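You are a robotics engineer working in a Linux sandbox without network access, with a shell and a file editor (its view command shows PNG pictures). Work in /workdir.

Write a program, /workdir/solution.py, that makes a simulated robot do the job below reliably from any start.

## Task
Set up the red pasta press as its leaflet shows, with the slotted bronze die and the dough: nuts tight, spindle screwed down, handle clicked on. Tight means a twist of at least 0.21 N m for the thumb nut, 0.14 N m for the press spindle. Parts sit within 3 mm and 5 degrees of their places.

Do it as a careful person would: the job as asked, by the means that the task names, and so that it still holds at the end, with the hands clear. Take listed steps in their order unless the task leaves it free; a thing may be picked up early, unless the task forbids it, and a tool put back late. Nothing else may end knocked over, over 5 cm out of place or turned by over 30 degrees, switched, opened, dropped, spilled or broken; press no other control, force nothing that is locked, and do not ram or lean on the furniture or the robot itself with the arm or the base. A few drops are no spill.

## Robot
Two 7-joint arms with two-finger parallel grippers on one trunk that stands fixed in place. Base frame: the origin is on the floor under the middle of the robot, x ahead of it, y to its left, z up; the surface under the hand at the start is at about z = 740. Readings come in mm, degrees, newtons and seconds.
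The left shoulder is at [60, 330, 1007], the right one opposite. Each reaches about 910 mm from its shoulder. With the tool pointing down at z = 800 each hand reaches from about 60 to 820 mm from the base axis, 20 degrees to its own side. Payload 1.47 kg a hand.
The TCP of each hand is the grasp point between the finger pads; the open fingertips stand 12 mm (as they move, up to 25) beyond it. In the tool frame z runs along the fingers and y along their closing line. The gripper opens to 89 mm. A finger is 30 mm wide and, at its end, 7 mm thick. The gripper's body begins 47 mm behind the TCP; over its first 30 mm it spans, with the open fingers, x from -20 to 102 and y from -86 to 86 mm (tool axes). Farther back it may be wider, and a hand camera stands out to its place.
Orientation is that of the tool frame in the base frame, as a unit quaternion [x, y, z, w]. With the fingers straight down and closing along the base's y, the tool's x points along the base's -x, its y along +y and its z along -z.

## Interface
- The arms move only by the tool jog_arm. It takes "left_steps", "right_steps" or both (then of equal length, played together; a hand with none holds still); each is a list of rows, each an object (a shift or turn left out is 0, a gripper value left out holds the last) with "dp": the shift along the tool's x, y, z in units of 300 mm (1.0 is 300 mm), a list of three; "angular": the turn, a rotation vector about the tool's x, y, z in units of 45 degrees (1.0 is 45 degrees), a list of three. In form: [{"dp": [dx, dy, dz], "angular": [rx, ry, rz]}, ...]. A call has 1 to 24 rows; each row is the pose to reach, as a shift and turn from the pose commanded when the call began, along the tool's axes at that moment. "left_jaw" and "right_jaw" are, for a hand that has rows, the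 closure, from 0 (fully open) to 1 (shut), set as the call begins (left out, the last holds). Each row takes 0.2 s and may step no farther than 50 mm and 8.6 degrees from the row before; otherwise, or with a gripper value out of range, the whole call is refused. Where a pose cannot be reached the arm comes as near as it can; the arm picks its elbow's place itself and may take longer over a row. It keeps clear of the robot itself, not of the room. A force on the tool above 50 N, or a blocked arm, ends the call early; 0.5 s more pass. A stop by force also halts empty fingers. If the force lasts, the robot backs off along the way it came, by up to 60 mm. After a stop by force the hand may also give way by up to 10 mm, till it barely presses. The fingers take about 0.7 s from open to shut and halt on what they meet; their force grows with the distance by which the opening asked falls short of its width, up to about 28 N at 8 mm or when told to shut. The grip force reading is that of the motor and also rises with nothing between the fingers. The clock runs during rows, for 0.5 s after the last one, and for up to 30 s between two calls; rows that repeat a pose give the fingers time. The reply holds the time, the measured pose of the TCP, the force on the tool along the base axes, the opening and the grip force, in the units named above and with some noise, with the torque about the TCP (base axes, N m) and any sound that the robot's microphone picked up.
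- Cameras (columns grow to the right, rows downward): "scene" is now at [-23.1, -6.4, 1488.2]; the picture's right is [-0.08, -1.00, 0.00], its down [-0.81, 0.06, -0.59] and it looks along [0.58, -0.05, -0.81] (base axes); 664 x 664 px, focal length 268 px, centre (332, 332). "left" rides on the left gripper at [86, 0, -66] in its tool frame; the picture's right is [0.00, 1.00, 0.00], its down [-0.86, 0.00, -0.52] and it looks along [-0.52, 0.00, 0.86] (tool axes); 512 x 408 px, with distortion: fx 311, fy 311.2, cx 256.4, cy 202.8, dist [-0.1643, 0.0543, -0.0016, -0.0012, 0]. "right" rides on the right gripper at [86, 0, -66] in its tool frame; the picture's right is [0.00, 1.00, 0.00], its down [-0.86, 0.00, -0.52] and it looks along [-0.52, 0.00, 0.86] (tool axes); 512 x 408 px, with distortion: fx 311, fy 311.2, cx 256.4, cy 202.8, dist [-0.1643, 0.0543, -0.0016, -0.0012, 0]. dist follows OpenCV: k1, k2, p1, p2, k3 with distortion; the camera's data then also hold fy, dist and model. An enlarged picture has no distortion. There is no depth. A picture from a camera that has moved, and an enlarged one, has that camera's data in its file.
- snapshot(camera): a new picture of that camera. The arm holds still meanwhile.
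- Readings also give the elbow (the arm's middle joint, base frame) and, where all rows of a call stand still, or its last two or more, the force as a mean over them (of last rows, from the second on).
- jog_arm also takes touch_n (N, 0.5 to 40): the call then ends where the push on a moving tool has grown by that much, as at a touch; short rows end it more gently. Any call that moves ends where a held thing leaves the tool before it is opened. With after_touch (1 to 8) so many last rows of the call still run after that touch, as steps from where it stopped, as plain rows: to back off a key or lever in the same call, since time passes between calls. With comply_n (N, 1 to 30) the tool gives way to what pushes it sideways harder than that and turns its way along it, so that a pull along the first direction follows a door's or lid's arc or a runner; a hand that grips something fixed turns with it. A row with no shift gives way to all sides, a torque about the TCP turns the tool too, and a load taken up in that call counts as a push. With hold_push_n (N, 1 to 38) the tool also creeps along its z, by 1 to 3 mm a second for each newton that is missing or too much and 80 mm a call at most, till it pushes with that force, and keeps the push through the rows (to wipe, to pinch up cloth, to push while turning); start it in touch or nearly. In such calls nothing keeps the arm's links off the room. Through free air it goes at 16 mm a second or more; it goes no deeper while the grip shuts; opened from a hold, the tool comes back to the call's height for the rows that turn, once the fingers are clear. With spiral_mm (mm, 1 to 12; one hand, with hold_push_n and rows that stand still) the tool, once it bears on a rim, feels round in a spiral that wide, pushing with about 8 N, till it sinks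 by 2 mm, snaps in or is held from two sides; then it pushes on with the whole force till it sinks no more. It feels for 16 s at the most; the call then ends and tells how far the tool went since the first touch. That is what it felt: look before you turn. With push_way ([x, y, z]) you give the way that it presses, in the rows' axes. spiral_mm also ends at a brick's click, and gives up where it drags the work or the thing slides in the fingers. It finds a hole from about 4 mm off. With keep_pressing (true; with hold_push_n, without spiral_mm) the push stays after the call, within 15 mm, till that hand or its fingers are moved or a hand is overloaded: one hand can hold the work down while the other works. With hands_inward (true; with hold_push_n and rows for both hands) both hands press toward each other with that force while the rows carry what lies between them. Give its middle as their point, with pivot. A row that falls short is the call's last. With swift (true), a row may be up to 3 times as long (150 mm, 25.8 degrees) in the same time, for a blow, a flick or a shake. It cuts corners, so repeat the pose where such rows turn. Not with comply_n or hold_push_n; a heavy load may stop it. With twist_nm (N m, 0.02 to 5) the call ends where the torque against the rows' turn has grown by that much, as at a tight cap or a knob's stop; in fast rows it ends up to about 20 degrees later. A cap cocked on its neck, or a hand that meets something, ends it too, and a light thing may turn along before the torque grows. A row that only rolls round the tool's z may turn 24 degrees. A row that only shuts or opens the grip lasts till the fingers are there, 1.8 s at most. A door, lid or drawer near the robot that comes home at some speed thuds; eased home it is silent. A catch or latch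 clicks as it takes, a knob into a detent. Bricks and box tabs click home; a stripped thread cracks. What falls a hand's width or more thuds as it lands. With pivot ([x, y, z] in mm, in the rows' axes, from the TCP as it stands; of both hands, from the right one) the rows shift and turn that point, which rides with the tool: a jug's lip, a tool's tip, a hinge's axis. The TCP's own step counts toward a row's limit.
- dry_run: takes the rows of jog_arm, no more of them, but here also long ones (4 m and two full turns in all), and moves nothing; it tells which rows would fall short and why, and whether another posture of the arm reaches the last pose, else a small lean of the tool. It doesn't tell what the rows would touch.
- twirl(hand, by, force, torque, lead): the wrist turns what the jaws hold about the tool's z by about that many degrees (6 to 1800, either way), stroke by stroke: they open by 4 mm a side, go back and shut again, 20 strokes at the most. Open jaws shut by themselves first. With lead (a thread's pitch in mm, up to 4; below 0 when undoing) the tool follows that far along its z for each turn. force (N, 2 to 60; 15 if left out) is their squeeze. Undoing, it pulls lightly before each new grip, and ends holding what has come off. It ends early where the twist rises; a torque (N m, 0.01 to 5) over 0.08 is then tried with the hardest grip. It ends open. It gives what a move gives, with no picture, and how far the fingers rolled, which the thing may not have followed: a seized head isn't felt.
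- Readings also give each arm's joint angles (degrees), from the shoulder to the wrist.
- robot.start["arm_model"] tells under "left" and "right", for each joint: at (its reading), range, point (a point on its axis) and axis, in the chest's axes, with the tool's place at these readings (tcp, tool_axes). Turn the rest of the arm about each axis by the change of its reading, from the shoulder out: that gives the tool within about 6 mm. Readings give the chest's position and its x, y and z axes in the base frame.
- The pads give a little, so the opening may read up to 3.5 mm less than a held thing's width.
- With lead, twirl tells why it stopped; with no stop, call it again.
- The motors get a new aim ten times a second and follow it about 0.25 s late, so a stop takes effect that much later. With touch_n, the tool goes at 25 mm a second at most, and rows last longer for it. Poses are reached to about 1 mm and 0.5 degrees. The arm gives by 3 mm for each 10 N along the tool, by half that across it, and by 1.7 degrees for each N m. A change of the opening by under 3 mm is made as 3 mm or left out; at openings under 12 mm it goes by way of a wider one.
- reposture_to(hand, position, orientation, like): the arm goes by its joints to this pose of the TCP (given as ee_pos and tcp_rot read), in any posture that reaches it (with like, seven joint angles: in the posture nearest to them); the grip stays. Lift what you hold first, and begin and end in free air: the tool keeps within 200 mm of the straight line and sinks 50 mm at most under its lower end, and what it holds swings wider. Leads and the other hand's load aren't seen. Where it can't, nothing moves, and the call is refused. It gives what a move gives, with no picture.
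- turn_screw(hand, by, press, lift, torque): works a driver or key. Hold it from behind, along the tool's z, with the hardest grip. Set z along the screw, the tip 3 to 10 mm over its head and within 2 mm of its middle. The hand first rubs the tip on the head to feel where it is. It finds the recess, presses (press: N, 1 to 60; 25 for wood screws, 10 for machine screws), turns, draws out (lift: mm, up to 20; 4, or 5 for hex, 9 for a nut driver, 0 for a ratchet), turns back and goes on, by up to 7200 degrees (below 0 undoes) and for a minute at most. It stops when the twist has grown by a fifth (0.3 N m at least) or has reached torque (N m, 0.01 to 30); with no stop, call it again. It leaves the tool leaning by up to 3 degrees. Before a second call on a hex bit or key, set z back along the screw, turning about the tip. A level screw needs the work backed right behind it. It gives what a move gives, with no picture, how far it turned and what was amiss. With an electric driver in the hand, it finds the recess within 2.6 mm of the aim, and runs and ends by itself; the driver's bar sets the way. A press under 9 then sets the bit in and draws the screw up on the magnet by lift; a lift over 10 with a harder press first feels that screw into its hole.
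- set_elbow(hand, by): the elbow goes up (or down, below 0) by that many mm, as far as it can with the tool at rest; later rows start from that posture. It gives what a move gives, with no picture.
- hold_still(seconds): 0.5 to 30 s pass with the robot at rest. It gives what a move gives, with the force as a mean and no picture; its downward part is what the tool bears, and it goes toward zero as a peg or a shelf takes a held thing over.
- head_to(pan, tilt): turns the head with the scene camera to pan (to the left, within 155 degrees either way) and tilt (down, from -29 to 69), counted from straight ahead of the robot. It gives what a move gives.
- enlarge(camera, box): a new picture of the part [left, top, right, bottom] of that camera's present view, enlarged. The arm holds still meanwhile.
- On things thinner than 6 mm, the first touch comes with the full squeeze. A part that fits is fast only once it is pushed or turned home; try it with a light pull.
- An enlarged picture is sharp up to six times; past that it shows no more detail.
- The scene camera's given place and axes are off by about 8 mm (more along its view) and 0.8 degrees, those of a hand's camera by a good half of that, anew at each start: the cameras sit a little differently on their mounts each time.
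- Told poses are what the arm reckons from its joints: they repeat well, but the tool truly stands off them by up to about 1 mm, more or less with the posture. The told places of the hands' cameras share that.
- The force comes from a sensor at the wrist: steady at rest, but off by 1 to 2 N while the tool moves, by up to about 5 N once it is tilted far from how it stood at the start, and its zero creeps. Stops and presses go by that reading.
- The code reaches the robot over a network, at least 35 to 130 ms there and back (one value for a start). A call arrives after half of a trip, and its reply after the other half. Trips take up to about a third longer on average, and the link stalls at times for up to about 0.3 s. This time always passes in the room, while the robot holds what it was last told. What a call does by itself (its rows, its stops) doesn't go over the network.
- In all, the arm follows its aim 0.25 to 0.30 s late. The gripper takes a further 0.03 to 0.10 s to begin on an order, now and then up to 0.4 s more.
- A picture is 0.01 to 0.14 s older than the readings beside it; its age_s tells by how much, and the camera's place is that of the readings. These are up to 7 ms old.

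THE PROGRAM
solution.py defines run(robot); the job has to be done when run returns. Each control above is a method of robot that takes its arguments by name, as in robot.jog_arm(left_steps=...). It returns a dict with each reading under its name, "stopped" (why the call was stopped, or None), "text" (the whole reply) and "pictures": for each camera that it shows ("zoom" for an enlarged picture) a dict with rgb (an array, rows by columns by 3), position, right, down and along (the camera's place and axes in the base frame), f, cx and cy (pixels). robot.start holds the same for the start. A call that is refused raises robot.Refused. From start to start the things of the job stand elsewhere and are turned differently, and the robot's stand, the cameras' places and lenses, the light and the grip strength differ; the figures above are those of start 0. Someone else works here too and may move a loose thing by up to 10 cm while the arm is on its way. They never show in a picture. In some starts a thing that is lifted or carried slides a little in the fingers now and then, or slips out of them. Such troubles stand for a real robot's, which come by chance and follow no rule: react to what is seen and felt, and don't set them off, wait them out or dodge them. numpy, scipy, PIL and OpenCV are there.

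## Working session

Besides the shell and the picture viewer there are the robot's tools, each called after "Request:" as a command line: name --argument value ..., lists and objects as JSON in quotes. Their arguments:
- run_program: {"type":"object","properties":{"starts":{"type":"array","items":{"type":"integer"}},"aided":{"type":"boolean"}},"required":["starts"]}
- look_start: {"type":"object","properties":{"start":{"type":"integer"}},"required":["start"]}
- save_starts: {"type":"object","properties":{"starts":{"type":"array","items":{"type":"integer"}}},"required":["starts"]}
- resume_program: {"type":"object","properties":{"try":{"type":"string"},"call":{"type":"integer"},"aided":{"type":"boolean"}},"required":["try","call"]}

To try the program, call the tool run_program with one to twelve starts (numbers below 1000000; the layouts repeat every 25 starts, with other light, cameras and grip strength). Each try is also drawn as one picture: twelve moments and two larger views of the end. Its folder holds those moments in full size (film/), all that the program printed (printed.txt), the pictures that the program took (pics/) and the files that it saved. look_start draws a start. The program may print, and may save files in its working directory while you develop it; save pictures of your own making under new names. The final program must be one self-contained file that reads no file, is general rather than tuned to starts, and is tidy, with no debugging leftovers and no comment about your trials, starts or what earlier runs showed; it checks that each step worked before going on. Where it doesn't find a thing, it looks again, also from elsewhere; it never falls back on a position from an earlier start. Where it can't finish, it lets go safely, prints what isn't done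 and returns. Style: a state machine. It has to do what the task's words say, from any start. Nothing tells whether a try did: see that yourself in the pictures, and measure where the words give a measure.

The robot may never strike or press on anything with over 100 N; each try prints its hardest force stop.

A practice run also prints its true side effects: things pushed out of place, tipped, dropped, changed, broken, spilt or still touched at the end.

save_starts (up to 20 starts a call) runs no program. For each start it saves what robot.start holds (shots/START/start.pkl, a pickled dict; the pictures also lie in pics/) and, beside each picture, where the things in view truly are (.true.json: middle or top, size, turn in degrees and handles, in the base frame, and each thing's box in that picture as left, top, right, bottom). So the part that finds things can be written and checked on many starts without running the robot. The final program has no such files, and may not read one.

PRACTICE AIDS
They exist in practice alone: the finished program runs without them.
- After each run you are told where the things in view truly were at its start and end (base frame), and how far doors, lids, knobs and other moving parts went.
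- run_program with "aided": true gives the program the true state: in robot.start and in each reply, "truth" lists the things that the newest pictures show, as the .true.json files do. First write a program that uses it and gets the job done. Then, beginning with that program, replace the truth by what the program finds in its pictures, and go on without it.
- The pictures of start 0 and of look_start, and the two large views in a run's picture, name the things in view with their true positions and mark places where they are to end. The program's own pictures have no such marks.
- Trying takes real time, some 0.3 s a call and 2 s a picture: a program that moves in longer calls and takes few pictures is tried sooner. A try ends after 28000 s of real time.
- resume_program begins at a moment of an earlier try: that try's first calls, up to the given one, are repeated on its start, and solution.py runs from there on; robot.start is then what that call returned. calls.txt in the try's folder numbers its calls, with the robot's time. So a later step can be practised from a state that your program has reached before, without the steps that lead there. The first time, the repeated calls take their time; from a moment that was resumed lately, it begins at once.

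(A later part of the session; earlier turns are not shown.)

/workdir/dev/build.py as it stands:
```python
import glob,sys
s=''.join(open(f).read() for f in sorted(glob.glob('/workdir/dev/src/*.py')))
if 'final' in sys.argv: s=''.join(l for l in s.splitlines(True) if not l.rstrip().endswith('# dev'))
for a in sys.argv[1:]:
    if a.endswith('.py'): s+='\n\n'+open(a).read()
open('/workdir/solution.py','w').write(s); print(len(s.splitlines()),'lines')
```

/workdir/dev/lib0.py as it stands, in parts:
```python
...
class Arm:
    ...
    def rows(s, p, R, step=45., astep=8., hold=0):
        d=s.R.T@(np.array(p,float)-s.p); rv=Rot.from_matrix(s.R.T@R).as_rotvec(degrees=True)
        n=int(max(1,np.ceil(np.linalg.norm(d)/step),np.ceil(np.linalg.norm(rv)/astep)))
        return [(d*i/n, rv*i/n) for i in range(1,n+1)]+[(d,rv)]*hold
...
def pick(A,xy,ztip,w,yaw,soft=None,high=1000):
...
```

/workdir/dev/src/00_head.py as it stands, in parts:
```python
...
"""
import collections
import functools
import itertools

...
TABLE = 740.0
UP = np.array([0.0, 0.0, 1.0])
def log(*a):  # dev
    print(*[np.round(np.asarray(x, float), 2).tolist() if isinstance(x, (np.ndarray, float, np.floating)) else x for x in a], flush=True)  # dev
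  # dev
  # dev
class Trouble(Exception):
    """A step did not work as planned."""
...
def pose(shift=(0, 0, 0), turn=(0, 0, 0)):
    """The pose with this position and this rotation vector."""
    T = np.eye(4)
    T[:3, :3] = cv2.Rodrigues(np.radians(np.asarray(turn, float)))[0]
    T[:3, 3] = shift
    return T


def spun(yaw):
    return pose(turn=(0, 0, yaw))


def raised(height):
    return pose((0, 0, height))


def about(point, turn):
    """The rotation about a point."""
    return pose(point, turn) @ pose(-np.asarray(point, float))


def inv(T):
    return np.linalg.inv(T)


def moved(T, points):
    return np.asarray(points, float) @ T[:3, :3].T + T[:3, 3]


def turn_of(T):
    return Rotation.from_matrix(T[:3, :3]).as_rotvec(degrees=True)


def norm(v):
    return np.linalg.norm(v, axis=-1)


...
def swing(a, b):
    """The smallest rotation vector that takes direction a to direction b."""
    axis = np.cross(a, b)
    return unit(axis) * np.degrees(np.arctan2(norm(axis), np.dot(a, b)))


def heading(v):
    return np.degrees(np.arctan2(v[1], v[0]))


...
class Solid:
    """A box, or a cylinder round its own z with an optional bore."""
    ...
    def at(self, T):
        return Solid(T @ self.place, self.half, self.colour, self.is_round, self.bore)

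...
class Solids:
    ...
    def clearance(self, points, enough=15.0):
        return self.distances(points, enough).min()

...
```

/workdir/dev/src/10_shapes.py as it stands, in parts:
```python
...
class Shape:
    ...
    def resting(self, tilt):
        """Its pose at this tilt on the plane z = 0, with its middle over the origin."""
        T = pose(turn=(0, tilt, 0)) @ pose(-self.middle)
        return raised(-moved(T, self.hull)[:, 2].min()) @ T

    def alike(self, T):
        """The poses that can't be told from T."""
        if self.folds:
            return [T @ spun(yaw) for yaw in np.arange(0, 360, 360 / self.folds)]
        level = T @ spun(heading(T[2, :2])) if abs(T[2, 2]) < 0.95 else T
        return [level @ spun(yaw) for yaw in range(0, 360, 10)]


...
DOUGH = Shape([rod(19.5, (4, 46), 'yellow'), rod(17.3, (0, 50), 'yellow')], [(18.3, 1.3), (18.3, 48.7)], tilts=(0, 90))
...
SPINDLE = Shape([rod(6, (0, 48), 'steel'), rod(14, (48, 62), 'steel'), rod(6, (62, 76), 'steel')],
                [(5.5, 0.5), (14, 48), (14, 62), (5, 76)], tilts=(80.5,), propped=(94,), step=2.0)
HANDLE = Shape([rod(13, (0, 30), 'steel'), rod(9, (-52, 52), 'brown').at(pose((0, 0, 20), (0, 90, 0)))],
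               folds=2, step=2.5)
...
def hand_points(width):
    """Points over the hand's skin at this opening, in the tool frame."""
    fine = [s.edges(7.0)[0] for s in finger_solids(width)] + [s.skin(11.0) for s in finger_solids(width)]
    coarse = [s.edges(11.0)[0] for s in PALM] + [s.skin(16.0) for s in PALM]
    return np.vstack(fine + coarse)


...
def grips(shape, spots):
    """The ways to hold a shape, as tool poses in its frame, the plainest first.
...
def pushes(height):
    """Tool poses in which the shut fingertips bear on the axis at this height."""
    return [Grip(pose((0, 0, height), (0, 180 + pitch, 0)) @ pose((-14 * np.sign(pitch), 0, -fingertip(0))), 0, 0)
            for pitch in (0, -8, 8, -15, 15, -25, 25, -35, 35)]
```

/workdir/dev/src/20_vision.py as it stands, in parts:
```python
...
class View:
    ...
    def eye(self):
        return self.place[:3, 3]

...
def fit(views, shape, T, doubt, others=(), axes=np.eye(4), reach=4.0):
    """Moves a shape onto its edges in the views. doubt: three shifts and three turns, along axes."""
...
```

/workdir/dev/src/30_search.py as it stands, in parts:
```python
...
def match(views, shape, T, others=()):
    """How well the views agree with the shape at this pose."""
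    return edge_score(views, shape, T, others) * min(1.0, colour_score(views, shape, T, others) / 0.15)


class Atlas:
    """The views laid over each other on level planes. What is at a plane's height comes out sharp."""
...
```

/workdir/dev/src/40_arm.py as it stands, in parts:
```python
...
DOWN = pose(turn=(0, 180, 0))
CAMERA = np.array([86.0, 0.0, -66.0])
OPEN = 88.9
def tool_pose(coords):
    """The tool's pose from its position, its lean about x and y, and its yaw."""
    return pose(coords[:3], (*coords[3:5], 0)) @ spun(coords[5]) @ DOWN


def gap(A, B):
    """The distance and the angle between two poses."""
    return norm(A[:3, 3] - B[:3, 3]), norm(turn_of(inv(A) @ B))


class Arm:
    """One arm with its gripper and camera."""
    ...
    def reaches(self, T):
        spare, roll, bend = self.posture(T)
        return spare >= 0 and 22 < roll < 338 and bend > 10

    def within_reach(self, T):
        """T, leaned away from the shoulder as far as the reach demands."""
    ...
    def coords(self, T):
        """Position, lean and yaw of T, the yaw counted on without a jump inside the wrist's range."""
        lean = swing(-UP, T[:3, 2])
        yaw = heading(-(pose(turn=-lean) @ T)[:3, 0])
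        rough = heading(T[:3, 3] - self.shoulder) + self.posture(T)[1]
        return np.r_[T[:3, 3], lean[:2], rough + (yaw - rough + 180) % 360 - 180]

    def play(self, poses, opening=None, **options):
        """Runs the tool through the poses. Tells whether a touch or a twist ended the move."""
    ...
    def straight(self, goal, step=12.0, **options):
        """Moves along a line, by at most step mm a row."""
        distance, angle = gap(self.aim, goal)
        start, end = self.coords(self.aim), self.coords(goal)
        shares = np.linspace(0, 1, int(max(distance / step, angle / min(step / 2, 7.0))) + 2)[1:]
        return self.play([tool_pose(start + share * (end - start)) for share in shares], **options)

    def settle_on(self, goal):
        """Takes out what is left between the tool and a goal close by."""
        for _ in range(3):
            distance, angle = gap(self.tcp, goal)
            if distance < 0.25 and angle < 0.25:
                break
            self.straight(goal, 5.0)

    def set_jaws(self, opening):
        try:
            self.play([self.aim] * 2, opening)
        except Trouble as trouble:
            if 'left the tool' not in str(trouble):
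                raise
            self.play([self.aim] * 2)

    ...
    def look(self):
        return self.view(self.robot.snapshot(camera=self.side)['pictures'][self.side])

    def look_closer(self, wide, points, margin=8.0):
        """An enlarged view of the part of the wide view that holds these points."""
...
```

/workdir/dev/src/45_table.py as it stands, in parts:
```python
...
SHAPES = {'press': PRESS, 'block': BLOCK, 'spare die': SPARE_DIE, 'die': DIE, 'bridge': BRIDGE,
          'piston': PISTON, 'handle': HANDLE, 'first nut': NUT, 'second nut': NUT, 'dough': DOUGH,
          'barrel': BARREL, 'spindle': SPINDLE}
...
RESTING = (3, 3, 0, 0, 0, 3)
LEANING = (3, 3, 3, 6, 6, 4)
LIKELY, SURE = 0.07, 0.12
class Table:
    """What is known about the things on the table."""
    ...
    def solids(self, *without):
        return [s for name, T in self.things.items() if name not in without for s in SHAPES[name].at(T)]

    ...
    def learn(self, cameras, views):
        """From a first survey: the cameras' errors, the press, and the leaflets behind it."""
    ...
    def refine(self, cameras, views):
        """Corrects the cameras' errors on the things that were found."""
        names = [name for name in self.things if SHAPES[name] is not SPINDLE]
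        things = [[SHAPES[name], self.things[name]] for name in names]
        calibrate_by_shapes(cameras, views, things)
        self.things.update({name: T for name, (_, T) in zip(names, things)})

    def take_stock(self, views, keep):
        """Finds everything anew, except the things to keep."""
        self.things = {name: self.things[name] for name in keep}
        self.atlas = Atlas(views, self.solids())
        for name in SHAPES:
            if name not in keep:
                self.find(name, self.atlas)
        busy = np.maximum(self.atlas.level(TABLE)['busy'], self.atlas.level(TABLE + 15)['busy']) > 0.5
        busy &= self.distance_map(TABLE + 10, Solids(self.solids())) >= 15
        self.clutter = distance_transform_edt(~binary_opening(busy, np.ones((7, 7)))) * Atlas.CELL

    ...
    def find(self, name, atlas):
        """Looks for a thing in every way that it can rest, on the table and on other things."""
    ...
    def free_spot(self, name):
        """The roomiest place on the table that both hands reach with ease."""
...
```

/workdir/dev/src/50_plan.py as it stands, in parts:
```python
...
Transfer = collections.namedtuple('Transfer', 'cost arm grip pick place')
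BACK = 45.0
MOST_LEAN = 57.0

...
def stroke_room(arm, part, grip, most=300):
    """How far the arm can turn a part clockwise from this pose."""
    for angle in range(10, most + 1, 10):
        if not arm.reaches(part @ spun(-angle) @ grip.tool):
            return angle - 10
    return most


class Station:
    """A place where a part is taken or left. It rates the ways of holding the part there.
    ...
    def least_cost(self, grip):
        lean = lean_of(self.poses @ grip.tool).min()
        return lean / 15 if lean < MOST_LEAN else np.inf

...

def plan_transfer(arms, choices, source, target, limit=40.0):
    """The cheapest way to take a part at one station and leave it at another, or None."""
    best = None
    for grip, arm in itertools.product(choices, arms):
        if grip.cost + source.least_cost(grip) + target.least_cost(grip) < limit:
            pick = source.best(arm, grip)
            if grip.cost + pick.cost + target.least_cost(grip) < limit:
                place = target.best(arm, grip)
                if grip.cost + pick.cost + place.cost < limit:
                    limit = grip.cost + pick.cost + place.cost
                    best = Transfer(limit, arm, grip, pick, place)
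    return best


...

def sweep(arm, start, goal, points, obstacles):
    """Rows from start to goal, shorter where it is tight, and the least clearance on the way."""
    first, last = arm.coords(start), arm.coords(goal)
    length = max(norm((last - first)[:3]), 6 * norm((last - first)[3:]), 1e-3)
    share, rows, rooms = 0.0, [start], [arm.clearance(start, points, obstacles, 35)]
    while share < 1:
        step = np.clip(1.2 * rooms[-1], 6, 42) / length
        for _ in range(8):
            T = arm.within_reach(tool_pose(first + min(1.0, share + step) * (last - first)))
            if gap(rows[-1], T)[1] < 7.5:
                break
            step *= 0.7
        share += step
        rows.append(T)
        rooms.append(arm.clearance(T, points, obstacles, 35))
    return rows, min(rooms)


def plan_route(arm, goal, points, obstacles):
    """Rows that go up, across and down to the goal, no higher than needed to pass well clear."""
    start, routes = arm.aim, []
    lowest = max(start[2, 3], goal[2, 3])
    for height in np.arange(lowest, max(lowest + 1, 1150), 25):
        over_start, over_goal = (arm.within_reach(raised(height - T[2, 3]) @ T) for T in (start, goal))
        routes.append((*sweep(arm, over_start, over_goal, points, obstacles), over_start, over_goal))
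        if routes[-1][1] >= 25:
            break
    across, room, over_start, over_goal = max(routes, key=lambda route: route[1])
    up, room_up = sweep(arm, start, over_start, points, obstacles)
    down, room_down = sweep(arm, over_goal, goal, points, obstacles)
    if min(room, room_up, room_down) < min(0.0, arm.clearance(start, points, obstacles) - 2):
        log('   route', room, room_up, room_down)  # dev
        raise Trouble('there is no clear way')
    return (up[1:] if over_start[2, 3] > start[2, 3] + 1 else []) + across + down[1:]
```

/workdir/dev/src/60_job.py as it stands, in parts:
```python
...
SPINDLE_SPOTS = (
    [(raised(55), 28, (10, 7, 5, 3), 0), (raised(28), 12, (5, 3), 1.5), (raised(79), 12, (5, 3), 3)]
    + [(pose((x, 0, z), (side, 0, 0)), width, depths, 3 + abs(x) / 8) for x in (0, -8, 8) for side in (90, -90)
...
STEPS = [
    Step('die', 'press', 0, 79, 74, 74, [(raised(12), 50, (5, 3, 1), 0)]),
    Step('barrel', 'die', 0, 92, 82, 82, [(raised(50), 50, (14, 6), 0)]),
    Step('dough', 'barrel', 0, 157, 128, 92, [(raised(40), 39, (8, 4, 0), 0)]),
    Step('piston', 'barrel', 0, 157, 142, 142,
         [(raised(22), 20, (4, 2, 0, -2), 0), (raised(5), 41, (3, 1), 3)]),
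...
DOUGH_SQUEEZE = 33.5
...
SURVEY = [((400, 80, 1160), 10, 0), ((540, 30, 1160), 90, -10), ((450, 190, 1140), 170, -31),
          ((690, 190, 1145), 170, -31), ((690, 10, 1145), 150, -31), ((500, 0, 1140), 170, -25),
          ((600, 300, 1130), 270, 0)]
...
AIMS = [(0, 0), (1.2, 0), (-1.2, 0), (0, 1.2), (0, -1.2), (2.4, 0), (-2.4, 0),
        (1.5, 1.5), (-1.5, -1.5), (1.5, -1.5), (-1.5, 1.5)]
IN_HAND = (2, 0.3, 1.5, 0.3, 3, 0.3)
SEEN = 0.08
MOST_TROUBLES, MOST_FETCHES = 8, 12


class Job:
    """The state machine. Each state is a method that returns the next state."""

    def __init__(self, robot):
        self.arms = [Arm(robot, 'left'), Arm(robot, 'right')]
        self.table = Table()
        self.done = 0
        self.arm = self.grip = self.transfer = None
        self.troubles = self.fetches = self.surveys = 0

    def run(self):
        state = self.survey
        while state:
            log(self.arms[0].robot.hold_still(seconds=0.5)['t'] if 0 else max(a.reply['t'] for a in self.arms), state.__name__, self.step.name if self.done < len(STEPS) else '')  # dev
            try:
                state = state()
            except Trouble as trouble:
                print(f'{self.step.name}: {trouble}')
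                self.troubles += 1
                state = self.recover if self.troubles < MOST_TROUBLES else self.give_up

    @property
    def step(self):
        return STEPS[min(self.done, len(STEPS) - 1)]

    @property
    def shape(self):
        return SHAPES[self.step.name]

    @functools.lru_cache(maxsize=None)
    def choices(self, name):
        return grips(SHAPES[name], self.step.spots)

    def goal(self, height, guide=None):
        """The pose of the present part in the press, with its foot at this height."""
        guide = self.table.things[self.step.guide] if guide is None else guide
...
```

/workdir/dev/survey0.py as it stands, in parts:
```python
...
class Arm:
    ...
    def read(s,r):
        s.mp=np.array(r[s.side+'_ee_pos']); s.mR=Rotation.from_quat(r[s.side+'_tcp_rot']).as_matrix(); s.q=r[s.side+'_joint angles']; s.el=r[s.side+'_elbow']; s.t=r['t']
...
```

```bash
cd /workdir/dev; export OMP_NUM_THREADS=1; python3 - <<'E'
p='src/50_plan.py'; s=open(p).read()
a=s.index("def plan_transfer"); b=s.index("def sweep")
s=s[:a]+'''def plan_transfer(arms, choices, stations, limit=60.0):
    """The cheapest arm and grip that do at all these stations, with their holds, or None."""
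    best = None
    for grip, arm in itertools.product(choices, arms):
        costs, holds = [station.least_cost(grip) for station in stations], []
        for k, station in enumerate(stations):
            if grip.cost + sum(costs) < limit:
                holds.append(station.best(arm, grip))
                costs[k] = holds[k].cost
        if grip.cost + sum(costs) < limit:
            limit = grip.cost + sum(costs)
            best = Transfer(limit, arm, grip, holds[0], holds[-1])
    return best


def cheapest(transfers):
    return min(filter(None, transfers), key=lambda transfer: transfer.cost, default=None)


def source(table, name):
    """The station where a part lies now."""
    return Station(table, name, SHAPES[name].alike(table.things[name]))


def stopovers(table, name):
    """Stations for every way of laying a part down on a free spot."""
    shape, spot = SHAPES[name], pose(table.free_spot(name))
    return [Station(table, name, shape.alike(spot @ spun(yaw) @ shape.resting(tilt))) for tilt in shape.tilts
            for yaw in range(0, 360 if tilt % 180 else 180 if shape.folds else 1, 30)]


'''+s[b:]
s=s.replace('''        step = np.clip(1.2 * rooms[-1], 6, 42) / length
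''','''        step = np.clip(1.2 * min(rooms[-1], headroom(rows[-1], points) + 20), 6, 42) / length
''')
s=s.replace('''def sweep(arm''','''def headroom(T, points):
    """How far these points of the tool are above whatever may have been put on the table unseen."""
    return moved(T, points)[:, 2].min() - TABLE - 100


def sweep(arm''')
s=s.replace('''    lowest = max(start[2, 3], goal[2, 3])
''','''    far = max(norm((goal - start)[:2, 3]), 2 * gap(start, goal)[1]) > 30
    lowest = max(T[2, 3] - far * min(0, headroom(T, points)) for T in (start, goal))
''')
open(p,'w').write(s)

p='src/45_table.py'; s=open(p).read()
s=s.replace('''    def take_stock(self, views, keep):
        """Finds everything anew, except the things to keep."""
        self.things = {name: self.things[name] for name in keep}
        self.atlas = Atlas(views, self.solids())
        for name in SHAPES:
            if name not in keep:
                self.find(name, self.atlas)
''','''    def with_things(self, **things):
        """The table as it will be once these things have these poses."""
        future = copy.copy(self)
        future.things = {**self.things, **things}
        return future

    def take_stock(self, views, keep):
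        """Finds everything anew, except the things to keep."""
        self.things = {name: self.things[name] for name in keep}
        self.atlas = Atlas(views, self.solids())
        for name in SHAPES:
            if name not in keep:
                self.find(name, self.atlas)
''')
open(p,'w').write(s)
p='src/00_head.py'; s=open(p).read()
s=s.replace("import collections\n","import collections\nimport copy\n")
open(p,'w').write(s)

p='src/60_job.py'; s=open(p).read()
a=s.index("IN_HAND = ")
s=s[:a]+'''IN_HAND = (2, 0.3, 1.5, 0.3, 3, 0.3)
SEEN = 0.07
MOST_TROUBLES, MOST_FETCHES = 8, 14


@functools.lru_cache(maxsize=None)
def grips_for(name):
    return grips(SHAPES[name], next(step.spots for step in STEPS if step.name == name))


class Job:
    """The state machine. Each state is a method that returns the next state."""

    def __init__(self, robot):
        self.arms = [Arm(robot, 'left'), Arm(robot, 'right')]
        self.table = Table()
        self.done, self.fastened = 0, False
        self.name, self.arm = STEPS[0].name, self.arms[0]
        self.grip = self.transfer = self.then = None
        self.troubles = self.fetches = self.surveys = 0

    def run(self):
        state = self.survey
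        while state:
            log(max(a.reply['t'] for a in self.arms), state.__name__, self.name)  # dev
            try:
                state = state()
            except Trouble as trouble:
                print(f'{self.name}: {trouble}')
                self.troubles += 1
                state = self.recover if self.troubles < MOST_TROUBLES else self.give_up

    @property
    def step(self):
        return STEPS[self.done]

    @property
    def shape(self):
        return SHAPES[self.name]

    def choices(self, name):
        """The grips for a part. After repeated troubles, others than the plainest get their turn."""
        dice = np.random.default_rng(self.fetches)
        return [grip._replace(cost=grip.cost + 2 * max(0, self.troubles - 1) * dice.random())
                for grip in grips_for(name)]

    def goal(self, step, height, guide=None):
        """The pose of a part in the press, with its foot at this height."""
        things = self.table.things
        guide = things[step.guide] if guide is None else guide
        yaw = heading((guide if step.guide == 'press' else things['press'])[:, 0])
        return pose((*guide[:2, 3], TABLE + height), (0, 0, yaw)) @ pose((step.x, 0, 0))

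    def press_station(self):
        step = self.step
        return Station(self.table, step.name, self.shape.alike(self.goal(step, step.set)),
                       step.entry + 12 - step.set, turn=120 if self.shape is SPINDLE else 0)

    def sits(self, part, highest):
        """Whether this pose of the present part is upright in its place, its foot no higher than that."""
        step = self.step
        offsets = [(inv(self.goal(step, 0)) @ T) for T in self.shape.alike(part)]
        offset = max(offsets, key=lambda T: T[0, 0])
        return (norm(moved(offset, self.shape.middle)[:2]) < (4.5 if self.shape is DOUGH else 2.8)
                and step.home - 2.5 < offset[2, 3] < highest + 2.5 and norm(swing(offset[:3, 2], UP)) < 5
                and (not self.shape.folds or abs(heading(offset[:, 0])) < 4))

    def held_pose(self):
        return self.arm.tcp @ inv(self.grip.tool)

    def travel(self, arm, goal, opening=None):
        """Takes a hand, with what it holds, to a goal clear of everything."""
        carrying = self.grip is not None and arm is self.arm
        points = hand_points(round(arm.width if opening is None else opening))
        if carrying:
            points = np.vstack([points, moved(inv(self.grip.tool), self.shape.hull)])
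        obstacles = self.table.obstacles(*[self.name] * carrying)
        arm.play(plan_route(arm, arm.within_reach(goal), points, obstacles), opening)

    def park(self, arm):
        goal = tool_pose((380, 380 * arm.sign, 1130, 0, 0, 180))
        if gap(arm.tcp, goal)[0] > 20:
            self.travel(arm, goal)

    def use(self, arm):
        """Makes this the working arm, with the other one out of the way."""
        self.park(self.arms[arm is self.arms[0]])
        self.arm = arm

    def close_views(self, *things):
        """A wide and an enlarged view of these (shape, pose) pairs from where the hand is."""
        wide = self.arm.look()
        return [wide, self.arm.look_closer(wide, np.vstack([moved(T, shape.hull) for shape, T in things]))]

    def grasp(self, hold, grip):
        """Comes down over the part from BACK above it and shuts the fingers. Gives the grip that it got."""
        arm, tool = self.arm, hold.part @ grip.tool
        arm.straight(arm.within_reach(tool @ raised(-BACK + 8)), 8.0)
        if arm.straight(tool, 4.0, touch_n=4):
            if gap(arm.tcp, tool)[0] > 3.5:
                self.let_go(hold.opening)
                raise Trouble('the fingers met something on the way in')
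            arm.straight(raised(1.5) @ arm.tcp)
        grip = grip._replace(tool=inv(hold.part) @ arm.tcp)
        arm.set_jaws(DOUGH_SQUEEZE if self.shape is DOUGH else 0)
        log('   grasp', gap(arm.tcp, tool)[0], 'w', arm.width, arm.reply[arm.side + '_finger_force'], arm.force)  # dev
        if not self.holds(grip):
            self.let_go(hold.opening)
            raise Trouble('the fingers did not shut on it')
        return grip

    def holds(self, grip):
        if self.shape is DOUGH:
            return DOUGH_SQUEEZE + 0.6 < self.arm.width < grip.width + 2
        return grip.width - 6 < self.arm.width < grip.width + 3

    def let_go(self, opening):
        """Opens the fingers and draws them back; the part stays where it is."""
        self.grip = None
        self.arm.set_jaws(opening)
        self.arm.straight(self.arm.within_reach(self.arm.tcp @ raised(-BACK)), 8.0)

    def measure_grip(self, views):
        """Finds how the part sits in the fingers. Tells whether it was seen there."""
        shape, tool, others = self.shape, self.arm.tcp, self.table.solids(self.name)
        believed = self.held_pose()
        part = fit(views, shape, believed, IN_HAND, others, tool)
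        score = match(views[1:], shape, part, others)
        for tilt in () if score > 2 * SEEN else (0, -10, 10, -20, 20, -32, 32):
            start = about(moved(tool, (0, 0, 15)), tool[:3, 1] * tilt) @ believed
            other = fit(views, shape, start, IN_HAND, others, tool, reach=12.0)
            if (other_score := match(views[1:], shape, other, others)) > 1.2 * score:
                part, score = other, other_score
        log('   in hand', score, (moved(part, shape.middle) - moved(believed, shape.middle)) @ tool[:3, :3], turn_of(part @ inv(believed)) @ tool[:3, :3], 'w', self.arm.width, self.arm.force)  # dev
        if score > SEEN:
            self.grip = self.grip._replace(tool=inv(part) @ tool)
        return score > SEEN and self.holds(self.grip)

    def start(self, name, transfer, then):
        """Sets out to carry a part."""
        self.name, self.transfer, self.then = name, transfer, then
        t = transfer  # dev
        log('   plan', name, t.arm.side, then.__name__, 'cost', float(t.grip.cost), t.pick.cost, t.place.cost, 'w', t.grip.width, t.pick.opening, t.place.opening, t.arm.coords(t.pick.part @ t.grip.tool).round(), t.arm.coords(t.place.part @ t.grip.tool).round())  # dev
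        return self.fetch

    # The states.

    def survey(self):
        """Photographs the table from many sides and finds all that is loose on it."""
        table, step, views = self.table, self.step, []
        shift = 25 * np.array([np.sin(self.surveys * 2.4), np.sin(self.surveys * 1.3), self.done > 6])
        self.name, self.surveys = step.name, self.surveys + 1
        for arm in self.arms:
            self.use(arm)
            for place, yaw, pitch in SURVEY:
                T = spun(yaw * arm.sign) @ pose(turn=(0, -pitch, 0)) @ DOWN
                self.travel(arm, pose(np.multiply(place, (1, arm.sign, 1)) + shift - moved(T, CAMERA)) @ T, OPEN)
                views.append(arm.look())
        cameras, keep = [arm.camera for arm in self.arms], ['press'] + [step.name for step in STEPS[:self.done]]
        if 'press' not in table.things:
            table.learn(cameras, views)
            table.take_stock(views, keep)
            table.refine(cameras, views)
            log('  cameras', *[c.error for c in cameras], self.table.things['press'][:3, 3], heading(self.table.things['press'][:, 0]))  # dev
            return self.make_room
        others = [s for name in keep for s in SHAPES[name].at(table.things[name])]
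        tries = [fit(views, self.shape, self.goal(step, height), LEANING, others)
                 for height in np.arange(step.home, step.entry + 4, 4)]
        score, part = max(((match(views, self.shape, T, others), T) for T in tries), key=lambda hit: hit[0])
        log('  in press', score, part[:3, 3] - self.goal(step, step.home)[:3, 3], part[:3, 2])  # dev
        if score > SURE:
            table.things[step.name] = part
            keep.append(step.name)
        table.take_stock(views, keep)
        return self.fasten if score > SURE and self.sits(part, step.set) else self.make_room

    def make_room(self):
        """Lays a part aside early if it will be hard to get at in its turn, or else what hems it in."""
        table = future = self.table
        loose = [step for step in STEPS[self.done:] if step.name in table.things]
        names = [step.name for step in loose]
        for step in loose:
            later = plan_transfer(self.arms, grips_for(step.name), [source(future, step.name)])
            if not later or later.cost > 8:
                near = {name: gap(table.things[name], table.things[step.name])[0] for name in names}
                for name in [step.name] if later else sorted((n for n in names if near[n] < 130), key=near.get):
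                    here, limit = source(table, name), later.cost - 3 if later else 60.0
                    aside = cheapest(plan_transfer(self.arms, self.choices(name), [here, stop], limit)
                                     for stop in stopovers(table, name))
                    if aside:
                        return self.start(name, aside, self.put_down)
            future = future.with_things(**{step.name: self.goal(step, step.home, table.things['press'])})
        return self.choose

    def choose(self):
        """Plans how to bring the next part to the press, by way of a free spot if that is easier."""
        name, table = self.step.name, self.table
        self.name = name
        if name not in table.things:
            raise Trouble('it is not to be seen')
        choices, here, press = self.choices(name), source(table, name), self.press_station()
        best, then = plan_transfer(self.arms, choices, [here, press]), self.seat
        limit = best.cost - 3 if best else 60.0
        for stop in stopovers(table, name) if limit > 2 else ():
            onward = plan_transfer(self.arms, choices, [stop, press], limit)
            first = onward and plan_transfer(self.arms, choices, [here, stop], limit - onward.cost)
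            if first:
                best, then, limit = first, self.put_down, first.cost + onward.cost
        if not best:
            raise Trouble('no hand can get at it')
        return self.start(name, best, then)

    def fetch(self):
        """Goes over the part, makes sure that it is still there, grips and lifts it."""
        name, shape, (_, arm, grip, pick, _) = self.name, self.shape, self.transfer
        self.fetches, self.fastened = self.fetches + 1, False
        if self.fetches > MOST_FETCHES:
            return self.give_up
        self.use(arm)
        self.travel(arm, pick.part @ grip.tool @ raised(-BACK), pick.opening)
        views, others = self.close_views((shape, pick.part)), self.table.solids(name)
        part = fit(views, shape, pick.part, RESTING, others, reach=6.0)
        score = match(views[1:], shape, part, others)
        log('   look', score, part[:3, 3] - pick.part[:3, 3], turn_of(part @ inv(pick.part)))  # dev
        if score < SEEN:
            raise Trouble('it is not where it was')
        self.table.things[name] = part
        self.grip = self.grasp(pick._replace(part=part), grip)
        arm.straight(raised(20) @ arm.tcp, 6.0)
        return self.then

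    def put_down(self):
        """Lays the part on the free spot, to take it again later, with another grip or hand."""
        arm, place = self.arm, self.transfer.place
        self.travel(arm, raised(25) @ place.part @ self.grip.tool)
        self.measure_grip(self.close_views((self.shape, self.held_pose())))
        tool = place.part @ self.grip.tool
        if not arm.reaches(tool) or arm.clearance(tool, hand_points(OPEN), self.table.obstacles(self.name)) < 0:
            tool = raised(-25) @ arm.tcp
        arm.settle_on(raised(20) @ tool)
        arm.straight(raised(-6) @ tool, 2.0, touch_n=3)
        self.table.things[self.name] = place.part
        self.let_go(place.opening)
        return self.make_room

    def seat(self):
        """Lines the part up over its place and lowers it until it is in."""
        step, arm, place = self.step, self.arm, self.transfer.place
        above = raised(step.entry + 12 - step.set)
        self.travel(arm, above @ place.part @ self.grip.tool)
        for aim in AIMS:
            believed = self.held_pose()
            views = self.close_views((self.shape, believed), (self.shape, place.part))
            if not self.measure_grip(views):
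                raise Trouble('it is not in the fingers as it should be')
            if np.any(np.array(gap(believed, self.held_pose())) > (4, 5)):
                return self.rethink
            others = self.table.solids(step.name, step.guide) + self.shape.at(self.held_pose())
            guide = fit(views, SHAPES[step.guide], self.table.things[step.guide], (1, 1, 0, 0, 0, 0), others)
            across = arm.tcp[:3, 1]
            shift = (self.goal(step, step.set, guide) - place.part)[:3, 3]
            shift += aim[0] * np.cross(across, UP) + aim[1] * across
            tool = pose(shift) @ place.part @ self.grip.tool
            arm.settle_on(raised(step.entry + 3 - step.set) @ tool)
            touched = arm.straight(raised(0 if self.shape is DOUGH else -4) @ tool, 2.0, touch_n=3)
            short = self.held_pose()[2, 3] - TABLE - step.set
            log('   seat', aim, guide[:2, 3] - self.table.things[step.guide][:2, 3], touched, 'short', short, arm.force)  # dev
            if short < min(2.5, (step.entry - step.set) / 2):
                self.table.things[step.name] = pose(shift) @ place.part
                if self.shape is not SPINDLE:
                    self.let_go(place.opening)
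                return self.fasten
            arm.straight(above @ tool, 6.0)
        raise Trouble('it does not go in')

    def rethink(self):
        """The part has shifted in the fingers: plans how to seat it as it is held now."""
        place = self.press_station().best(self.arm, self.grip)
        self.fetches += 1
        if place.part is None or self.fetches > MOST_FETCHES:
            raise Trouble('it has shifted in the fingers')
        self.transfer = self.transfer._replace(place=place)
        return self.seat

    def fasten(self):
        if not self.fastened and self.step.lead:
            return self.screw
        return self.click if not self.fastened and self.shape is HANDLE else self.check

    def screw(self):
        """Turns the part down its thread, stroke by stroke, until it is tight."""
        step, table = self.step, self.table
        first, turned = table.things[step.name][:3, 3], 0.0

        def part_pose():
            return pose((*first[:2], max(TABLE + step.home, first[2] - step.lead * turned / 360)))

        if self.grip:
            part, grip, self.grip = self.held_pose(), self.grip, None
            turned += self.stroke(part, grip, 120)[0]
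            self.let_go(self.transfer.place.opening)
        station = Station(table, step.name, self.shape.alike(pose((*first[:2], TABLE + step.home))),
                          step.set - step.home, turn=300)
        way = plan_transfer(self.arms, [grip for grip in self.choices(step.name) if grip.width == 28], [station])
        if not way:
            raise Trouble('no hand can turn it')
        _, arm, grip, hold, _ = way
        start, angle = spun(heading(hold.part[:, 0])), stroke_room(arm, hold.part, grip)
        log('   screw', arm.side, hold.cost, float(grip.cost), angle, arm.coords(hold.part @ grip.tool).round())  # dev
        self.use(arm)
        self.travel(arm, part_pose() @ start @ grip.tool @ raised(-BACK), hold.opening)
        self.grasp(hold._replace(part=part_pose() @ start), grip)
        while turned < 360 * ((step.set - step.home) / step.lead + 3):
            by, self.fastened = self.stroke(part_pose() @ start, grip, angle)
            turned += by
            table.things[step.name] = part_pose()
            if self.fastened:
                self.let_go(hold.opening)
                return self.check
            arm.set_jaws(hold.opening)
            arm.play([part_pose() @ start @ spun(-a) @ grip.tool for a in np.linspace(by, 0, int(by / 7) + 2)])
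            arm.settle_on(part_pose() @ start @ grip.tool)
            arm.set_jaws(0)
            if not self.holds(grip):
                raise Trouble('it is gone from its thread')
        raise Trouble('it does not get tight')

    def stroke(self, part, grip, most):
        """One clockwise stroke. Gives the angle turned, and whether the part got tight."""
        arm, step, before = self.arm, self.step, self.arm.coords(self.arm.tcp)[5]
        angles = np.arange(7, min(most, stroke_room(arm, part, grip)) + 1, 7)
        sink = np.minimum(step.lead * angles / 360, part[2, 3] - TABLE - step.home)
        f0, t0 = arm.force, arm.torque  # dev
        tight = arm.play([raised(-s) @ part @ spun(-a) @ grip.tool for a, s in zip(angles, sink)], twist_nm=step.twist)
        log('   stroke', before - arm.coords(arm.tcp)[5], tight, part[2, 3] - TABLE, f0, t0, '->', arm.force, arm.torque, arm.heard)  # dev
        return before - arm.coords(arm.tcp)[5], tight

    def click(self):
        """Presses the handle down with the shut fingers until it snaps on."""
        top = self.table.things['handle']
        station = Station(self.table, 'handle', [top @ spun(yaw) for yaw in range(0, 360, 15)], rise=12.0)
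        way = plan_transfer(self.arms, pushes(30), [station])
        if not way:
            raise Trouble('no hand can press on it')
        arm, tool = way.arm, way.pick.part @ way.grip.tool
        self.use(arm)
        self.travel(arm, raised(25) @ tool)
        arm.set_jaws(0)
        arm.settle_on(raised(10) @ tool)
        free, depth, arm.heard = arm.force, 0, ''
        arm.straight(raised(-5) @ tool, 1.5, touch_n=3)
        while not arm.heard and depth < 20 and (arm.force - free)[2] < 44:
            arm.straight(raised(-1.2) @ arm.aim)
            depth += 1.2
            log('   push', arm.tcp[2, 3] - tool[2, 3], arm.force - free, arm.heard)  # dev
        arm.straight(raised(depth + 10) @ arm.aim, 5.0)
        if not arm.heard:
            raise Trouble('it does not click on')
        self.fastened = True
        return self.check

    def check(self):
        """Looks whether the part sits where it belongs."""
        step, arm, shape = self.step, self.arm, self.shape
        home, others = self.goal(step, step.home), self.table.solids(step.name)
        if gap(arm.tcp, home)[0] < 160:
            self.travel(arm, arm.tcp @ raised(-20), OPEN)
        else:
            self.travel(arm, tool_pose((*home[:2, 3], home[2, 3] + 130, 0, 0, 180)), OPEN)
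        views = self.close_views((shape, home))
        part = fit(views, shape, home, (2, 2, 0, 0, 0, 2), others)
        score = match(views[1:], shape, part, others)
        log('   check', score, part[:3, 3] - home[:3, 3], turn_of(part @ inv(home))[2])  # dev
        if score < SEEN or not self.sits(part, step.home):
            raise Trouble('it does not sit right')
        self.table.things[step.name] = part
        self.done, self.fastened = self.done + 1, False
        self.troubles = self.fetches = 0
        return self.choose if self.done < len(STEPS) else self.finish

    def recover(self):
        """Lays down what is still in the hand, then starts from a new look at the table."""
        arm = self.arm
        arm.play([arm.tcp])
        if self.grip and self.holds(self.grip):
            self.transfer = cheapest(plan_transfer([arm], [self.grip], [stop])
                                     for stop in stopovers(self.table, self.name))
            if self.transfer:
                return self.put_down
        self.grip = None
        arm.set_jaws(min(arm.width + 12, OPEN))
        return self.survey

    def give_up(self):
        print('Not done:', ', '.join(step.name for step in STEPS[self.done:]))

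    def finish(self):
        for arm in self.arms:
            self.park(arm)
        print('The press is set up.')


def run(robot):
    Job(robot).run()
'''
open(p,'w').write(s)
E
cat > t14.py <<'E'
from dv import *
from t12 import Fake
def load(s):
    J=Job(Fake); th,fx,cl=pickle.load(open(f'/workdir/dev/stock{s}.pkl','rb')); T=J.table
    T.things=th; T.fixed=[Solid(p,h) for p,h in fx]; T.clutter=cl; T.atlas=Atlas([]); return J
if __name__=='__main__':
  import io,contextlib
  for s in map(int,sys.argv[1:]):
    J=load(s); print('== start',s); state=J.make_room; t0=time.time(); n=0
    while J.done<9 and n<30:
        n+=1; f=io.StringIO()
        try:
            with contextlib.redirect_stdout(f): state=state()
        except Trouble as e: print('  TROUBLE',J.name,e); break
        if state==J.fetch:
            if J.transfer.cost>4 or J.then==J.put_down: print(f.getvalue(),end='')
            J.table.things[J.name]=J.transfer.place.part; state=J.make_room
            if J.then==J.seat: J.table.things[J.name]=J.goal(J.step,J.step.home); J.done+=1; state=J.choose
    worst=99
    for arm in J.arms:
        for place, yaw, pitch in SURVEY:
            T = spun(yaw * arm.sign) @ pose(turn=(0, -pitch, 0)) @ DOWN
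            X=arm.within_reach(pose(np.multiply(place, (1, arm.sign, 1)) + UP*25 - moved(T, CAMERA)) @ T)
            worst=min(worst,arm.clearance(X,hand_points(OPEN),J.table.obstacles(),99))
    print('   %.0fs survey clearance %.0f'%(time.time()-t0,worst),flush=True)
E
python3 t14.py 1 0 3 8 9 10 11 > /tmp/a.txt 2>&1 &  python3 t14.py 4 5 6 7 2 12 > /tmp/b.txt 2>&1; wait; cat /tmp/a.txt /tmp/b.txt | sed 's/\.0\([],]\)/\1/g'
```

```text
== start 1
   plan spindle left put_down cost 4.0 0.63 0.75 w 14 30 30 [712, 55, 791, 6, -3, 205] [352, 136, 791, -6, 9, 150]
   plan spindle left seat cost 1.75 1.85 5.67 w 28 44 44 [337, 127, 774, 22, -13, 60] [636, 58, 993, -54, -9, 100]
   43s survey clearance 49
== start 0
   plan dough left seat cost 0.0 4.07 0.01 w 39 55 55 [716, 64, 796, 0, -0, 161] [639, 40, 924, 0, 0, 150]
   plan spindle left put_down cost 0.0 0.37 0.37 w 28 44 44 [480, -186, 770, -4, -1, 109] [458, -14, 770, -4, -2, 120]
   plan spindle left seat cost 1.25 2.41 3.0 w 28 44 44 [464, -24, 771, 31, 18, 120] [625, 40, 995, 0, -45, 180]
   12s survey clearance 49
== start 3
   plan bridge left seat cost 4.31 3.58 1.27 w 28 44 44 [732, 159, 770, -15, 3, 77] [640, 137, 945, -15, -0, 90]
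   plan spindle left seat cost 1.25 2.61 3.0 w 28 44 44 [527, -175, 771, 22, -28, 39] [626, 91, 995, 0, -45, 180]
   plan handle right put_down cost 0.0 0.78 0.58 w 26 42 42 [726, -71, 795, 8, 0, 270] [448, -1, 769, 4, -7, 210]
   8s survey clearance 48
== start 8
   plan spindle left put_down cost 3.0 0.74 0.65 w 14 30 30 [723, 73, 786, -10, 0, 191] [445, -11, 786, -7, 6, 150]
   plan spindle left seat cost 1.25 2.52 3.0 w 28 44 44 [436, -24, 771, 31, -18, 60] [625, 41, 995, 0, -45, 180]
   25s survey clearance 49
== start 9
   plan spindle left seat cost 3.0 1.78 5.67 w 12 28 28 [509, -166, 777, -15, -21, 144] [632, 26, 1016, 48, -28, 60]
   7s survey clearance 49
== start 10
   plan spindle right put_down cost 0.75 0.81 0.37 w 28 44 44 [555, 41, 772, -3, -10, 229] [458, 13, 773, 4, -2, 240]
   plan spindle right seat cost 1.25 2.41 3.0 w 28 44 44 [464, 24, 771, -31, 18, 240] [635, 26, 995, 42, -15, 250]
   15s survey clearance 49
== start 11
   plan spindle left seat cost 3.0 2.51 3.0 w 12 28 28 [355, -18, 775, 28, -21, 53] [626, 40, 1019, 0, -45, 180]
   3s survey clearance 49
== start 4
   plan die left seat cost 0.5 0.9 4.3 w 50 66 66 [676, 182, 771, 6, -5, 50] [691, -7, 845, -8, -0, 270]
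   plan bridge right seat cost 1.0 1.14 1.92 w 28 44 44 [495, -66, 770, 1, -15, 184] [691, -16, 945, 15, 0, 270]
   plan spindle left put_down cost 0.0 0.44 0.34 w 28 44 44 [511, -169, 770, -4, -0, 93] [464, -8, 770, -2, -4, 150]
   plan spindle left seat cost 1.25 2.39 3.0 w 28 44 44 [474, -14, 771, 18, 31, 150] [678, -14, 995, 16, -42, 200]
   plan handle right seat cost 1.5 1.96 2.17 w 26 42 42 [734, -207, 799, 24, -5, 258] [691, -19, 1010, 25, 0, 270]
   13s survey clearance 51
== start 5
   plan spindle right put_down cost 1.5 2.68 0.72 w 12 19 28 [739, -11, 770, 5, -9, 211] [367, 101, 770, 9, -5, 240]
   plan spindle right put_down cost 0.0 0.32 0.36 w 28 44 44 [356, 82, 770, -4, 2, 240] [442, -14, 770, -4, 2, 240]
   plan spindle left seat cost 1.25 2.52 3.0 w 28 44 44 [436, -24, 771, 31, -18, 60] [627, -61, 995, 8, -44, 190]
   25s survey clearance 49
== start 6
   plan die left seat cost 0.5 1.01 4.11 w 50 66 66 [719, 46, 771, 1, -8, 10] [640, 37, 845, 8, 0, 90]
   plan spindle left put_down cost 0.0 0.43 0.36 w 28 44 44 [366, 33, 770, 0, 4, 178] [442, 14, 770, 4, 2, 120]
   plan spindle right seat cost 1.25 2.52 3.0 w 28 44 44 [436, 24, 771, -31, -18, 300] [635, 26, 995, 42, -15, 250]
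   9s survey clearance 49
== start 7
   plan spindle right seat cost 1.25 2.37 3.0 w 28 44 44 [457, -227, 771, -7, 35, 191] [631, -70, 995, 34, -29, 230]
   4s survey clearance 49
== start 2
   plan spindle left seat cost 1.75 1.93 5.67 w 28 44 44 [465, 36, 774, 17, -19, 41] [637, 109, 993, -54, -10, 100]
   plan handle right put_down cost 0.0 0.22 0.04 w 26 42 42 [690, -87, 795, -0, 0, 269] [426, 12, 769, -0, 0, 210]
   7s survey clearance 48
== start 12
   plan spindle right seat cost 1.25 2.68 3.0 w 28 44 44 [531, 160, 771, 1, -35, 361] [636, 27, 995, 42, -15, 250]
   8s survey clearance 49
```

```bash
cd /workdir/dev; df -h /workdir | tail -1; python3 - <<'E'
p='src/60_job.py'; s=open(p).read()
s=s.replace("""(raised(28), 12, (5, 3), 1.5), (raised(79), 12, (5, 3), 3)]""","""(raised(28), 12, (5, 3), 3)]""")
open(p,'w').write(s)
p='src/50_plan.py'; s=open(p).read()
s=s.replace("MOST_LEAN = 57.0","MOST_LEAN = 50.0")
open(p,'w').write(s)
E
cat > hooks.py <<'E'
import pickle, zlib, traceback
MOST_TROUBLES = 4
REC, _fit = [], fit
def _sol(ss): return [(s.place, s.half, s.colour, s.is_round, s.bore) for s in ss]
def fit(views, shape, T, doubt, others=(), axes=np.eye(4), reach=4.0):
    out = _fit(views, shape, T, doubt, others, axes, reach)
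    if len(views) <= 3:
        REC.append(dict(state=traceback.extract_stack()[-2].name, name=[k for k, v in SHAPES.items() if v is shape][0], T=T, out=out,
            doubt=doubt, others=_sol(others), axes=axes, reach=reach, t=ROBOT.t,
            views=[(zlib.crc32(np.ascontiguousarray(v.rgb).tobytes()), v.camera.error, v.camera.cast, _sol(v.fingers)) for v in views]))
    return out
class Spy:
    def __init__(self, robot): self.robot, self.start, self.Refused, self.n, self.t = robot, robot.start, robot.Refused, 0, 0
    def __getattr__(self, name):
        def call(**k):
            self.n += 1; r = getattr(self.robot, name)(**k); self.t = r.get('t', self.t); return r
        return call
_out = open('log.txt', 'w')
def log(*a):
    _out.write(' '.join(str(np.round(np.asarray(x, float), 2).tolist() if isinstance(x, (np.ndarray, float, np.floating)) else x) for x in a) + ('' if str(a[0]).startswith(' ') else f'  [call {ROBOT.n}]') + '\n'); _out.flush()
_print = print
def print(*a): log('  !!', *a); _print('%.0f' % ROBOT.t, *a)
def run(robot):
    global ROBOT
    ROBOT = Spy(robot)
    try: Job(ROBOT).run()
    finally: pickle.dump(REC, open('rec.pkl', 'wb'))
E
python3 build.py hooks.py
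```

```text
/dev/vda        252G  1.7G   80G   3% /
1571 lines
```

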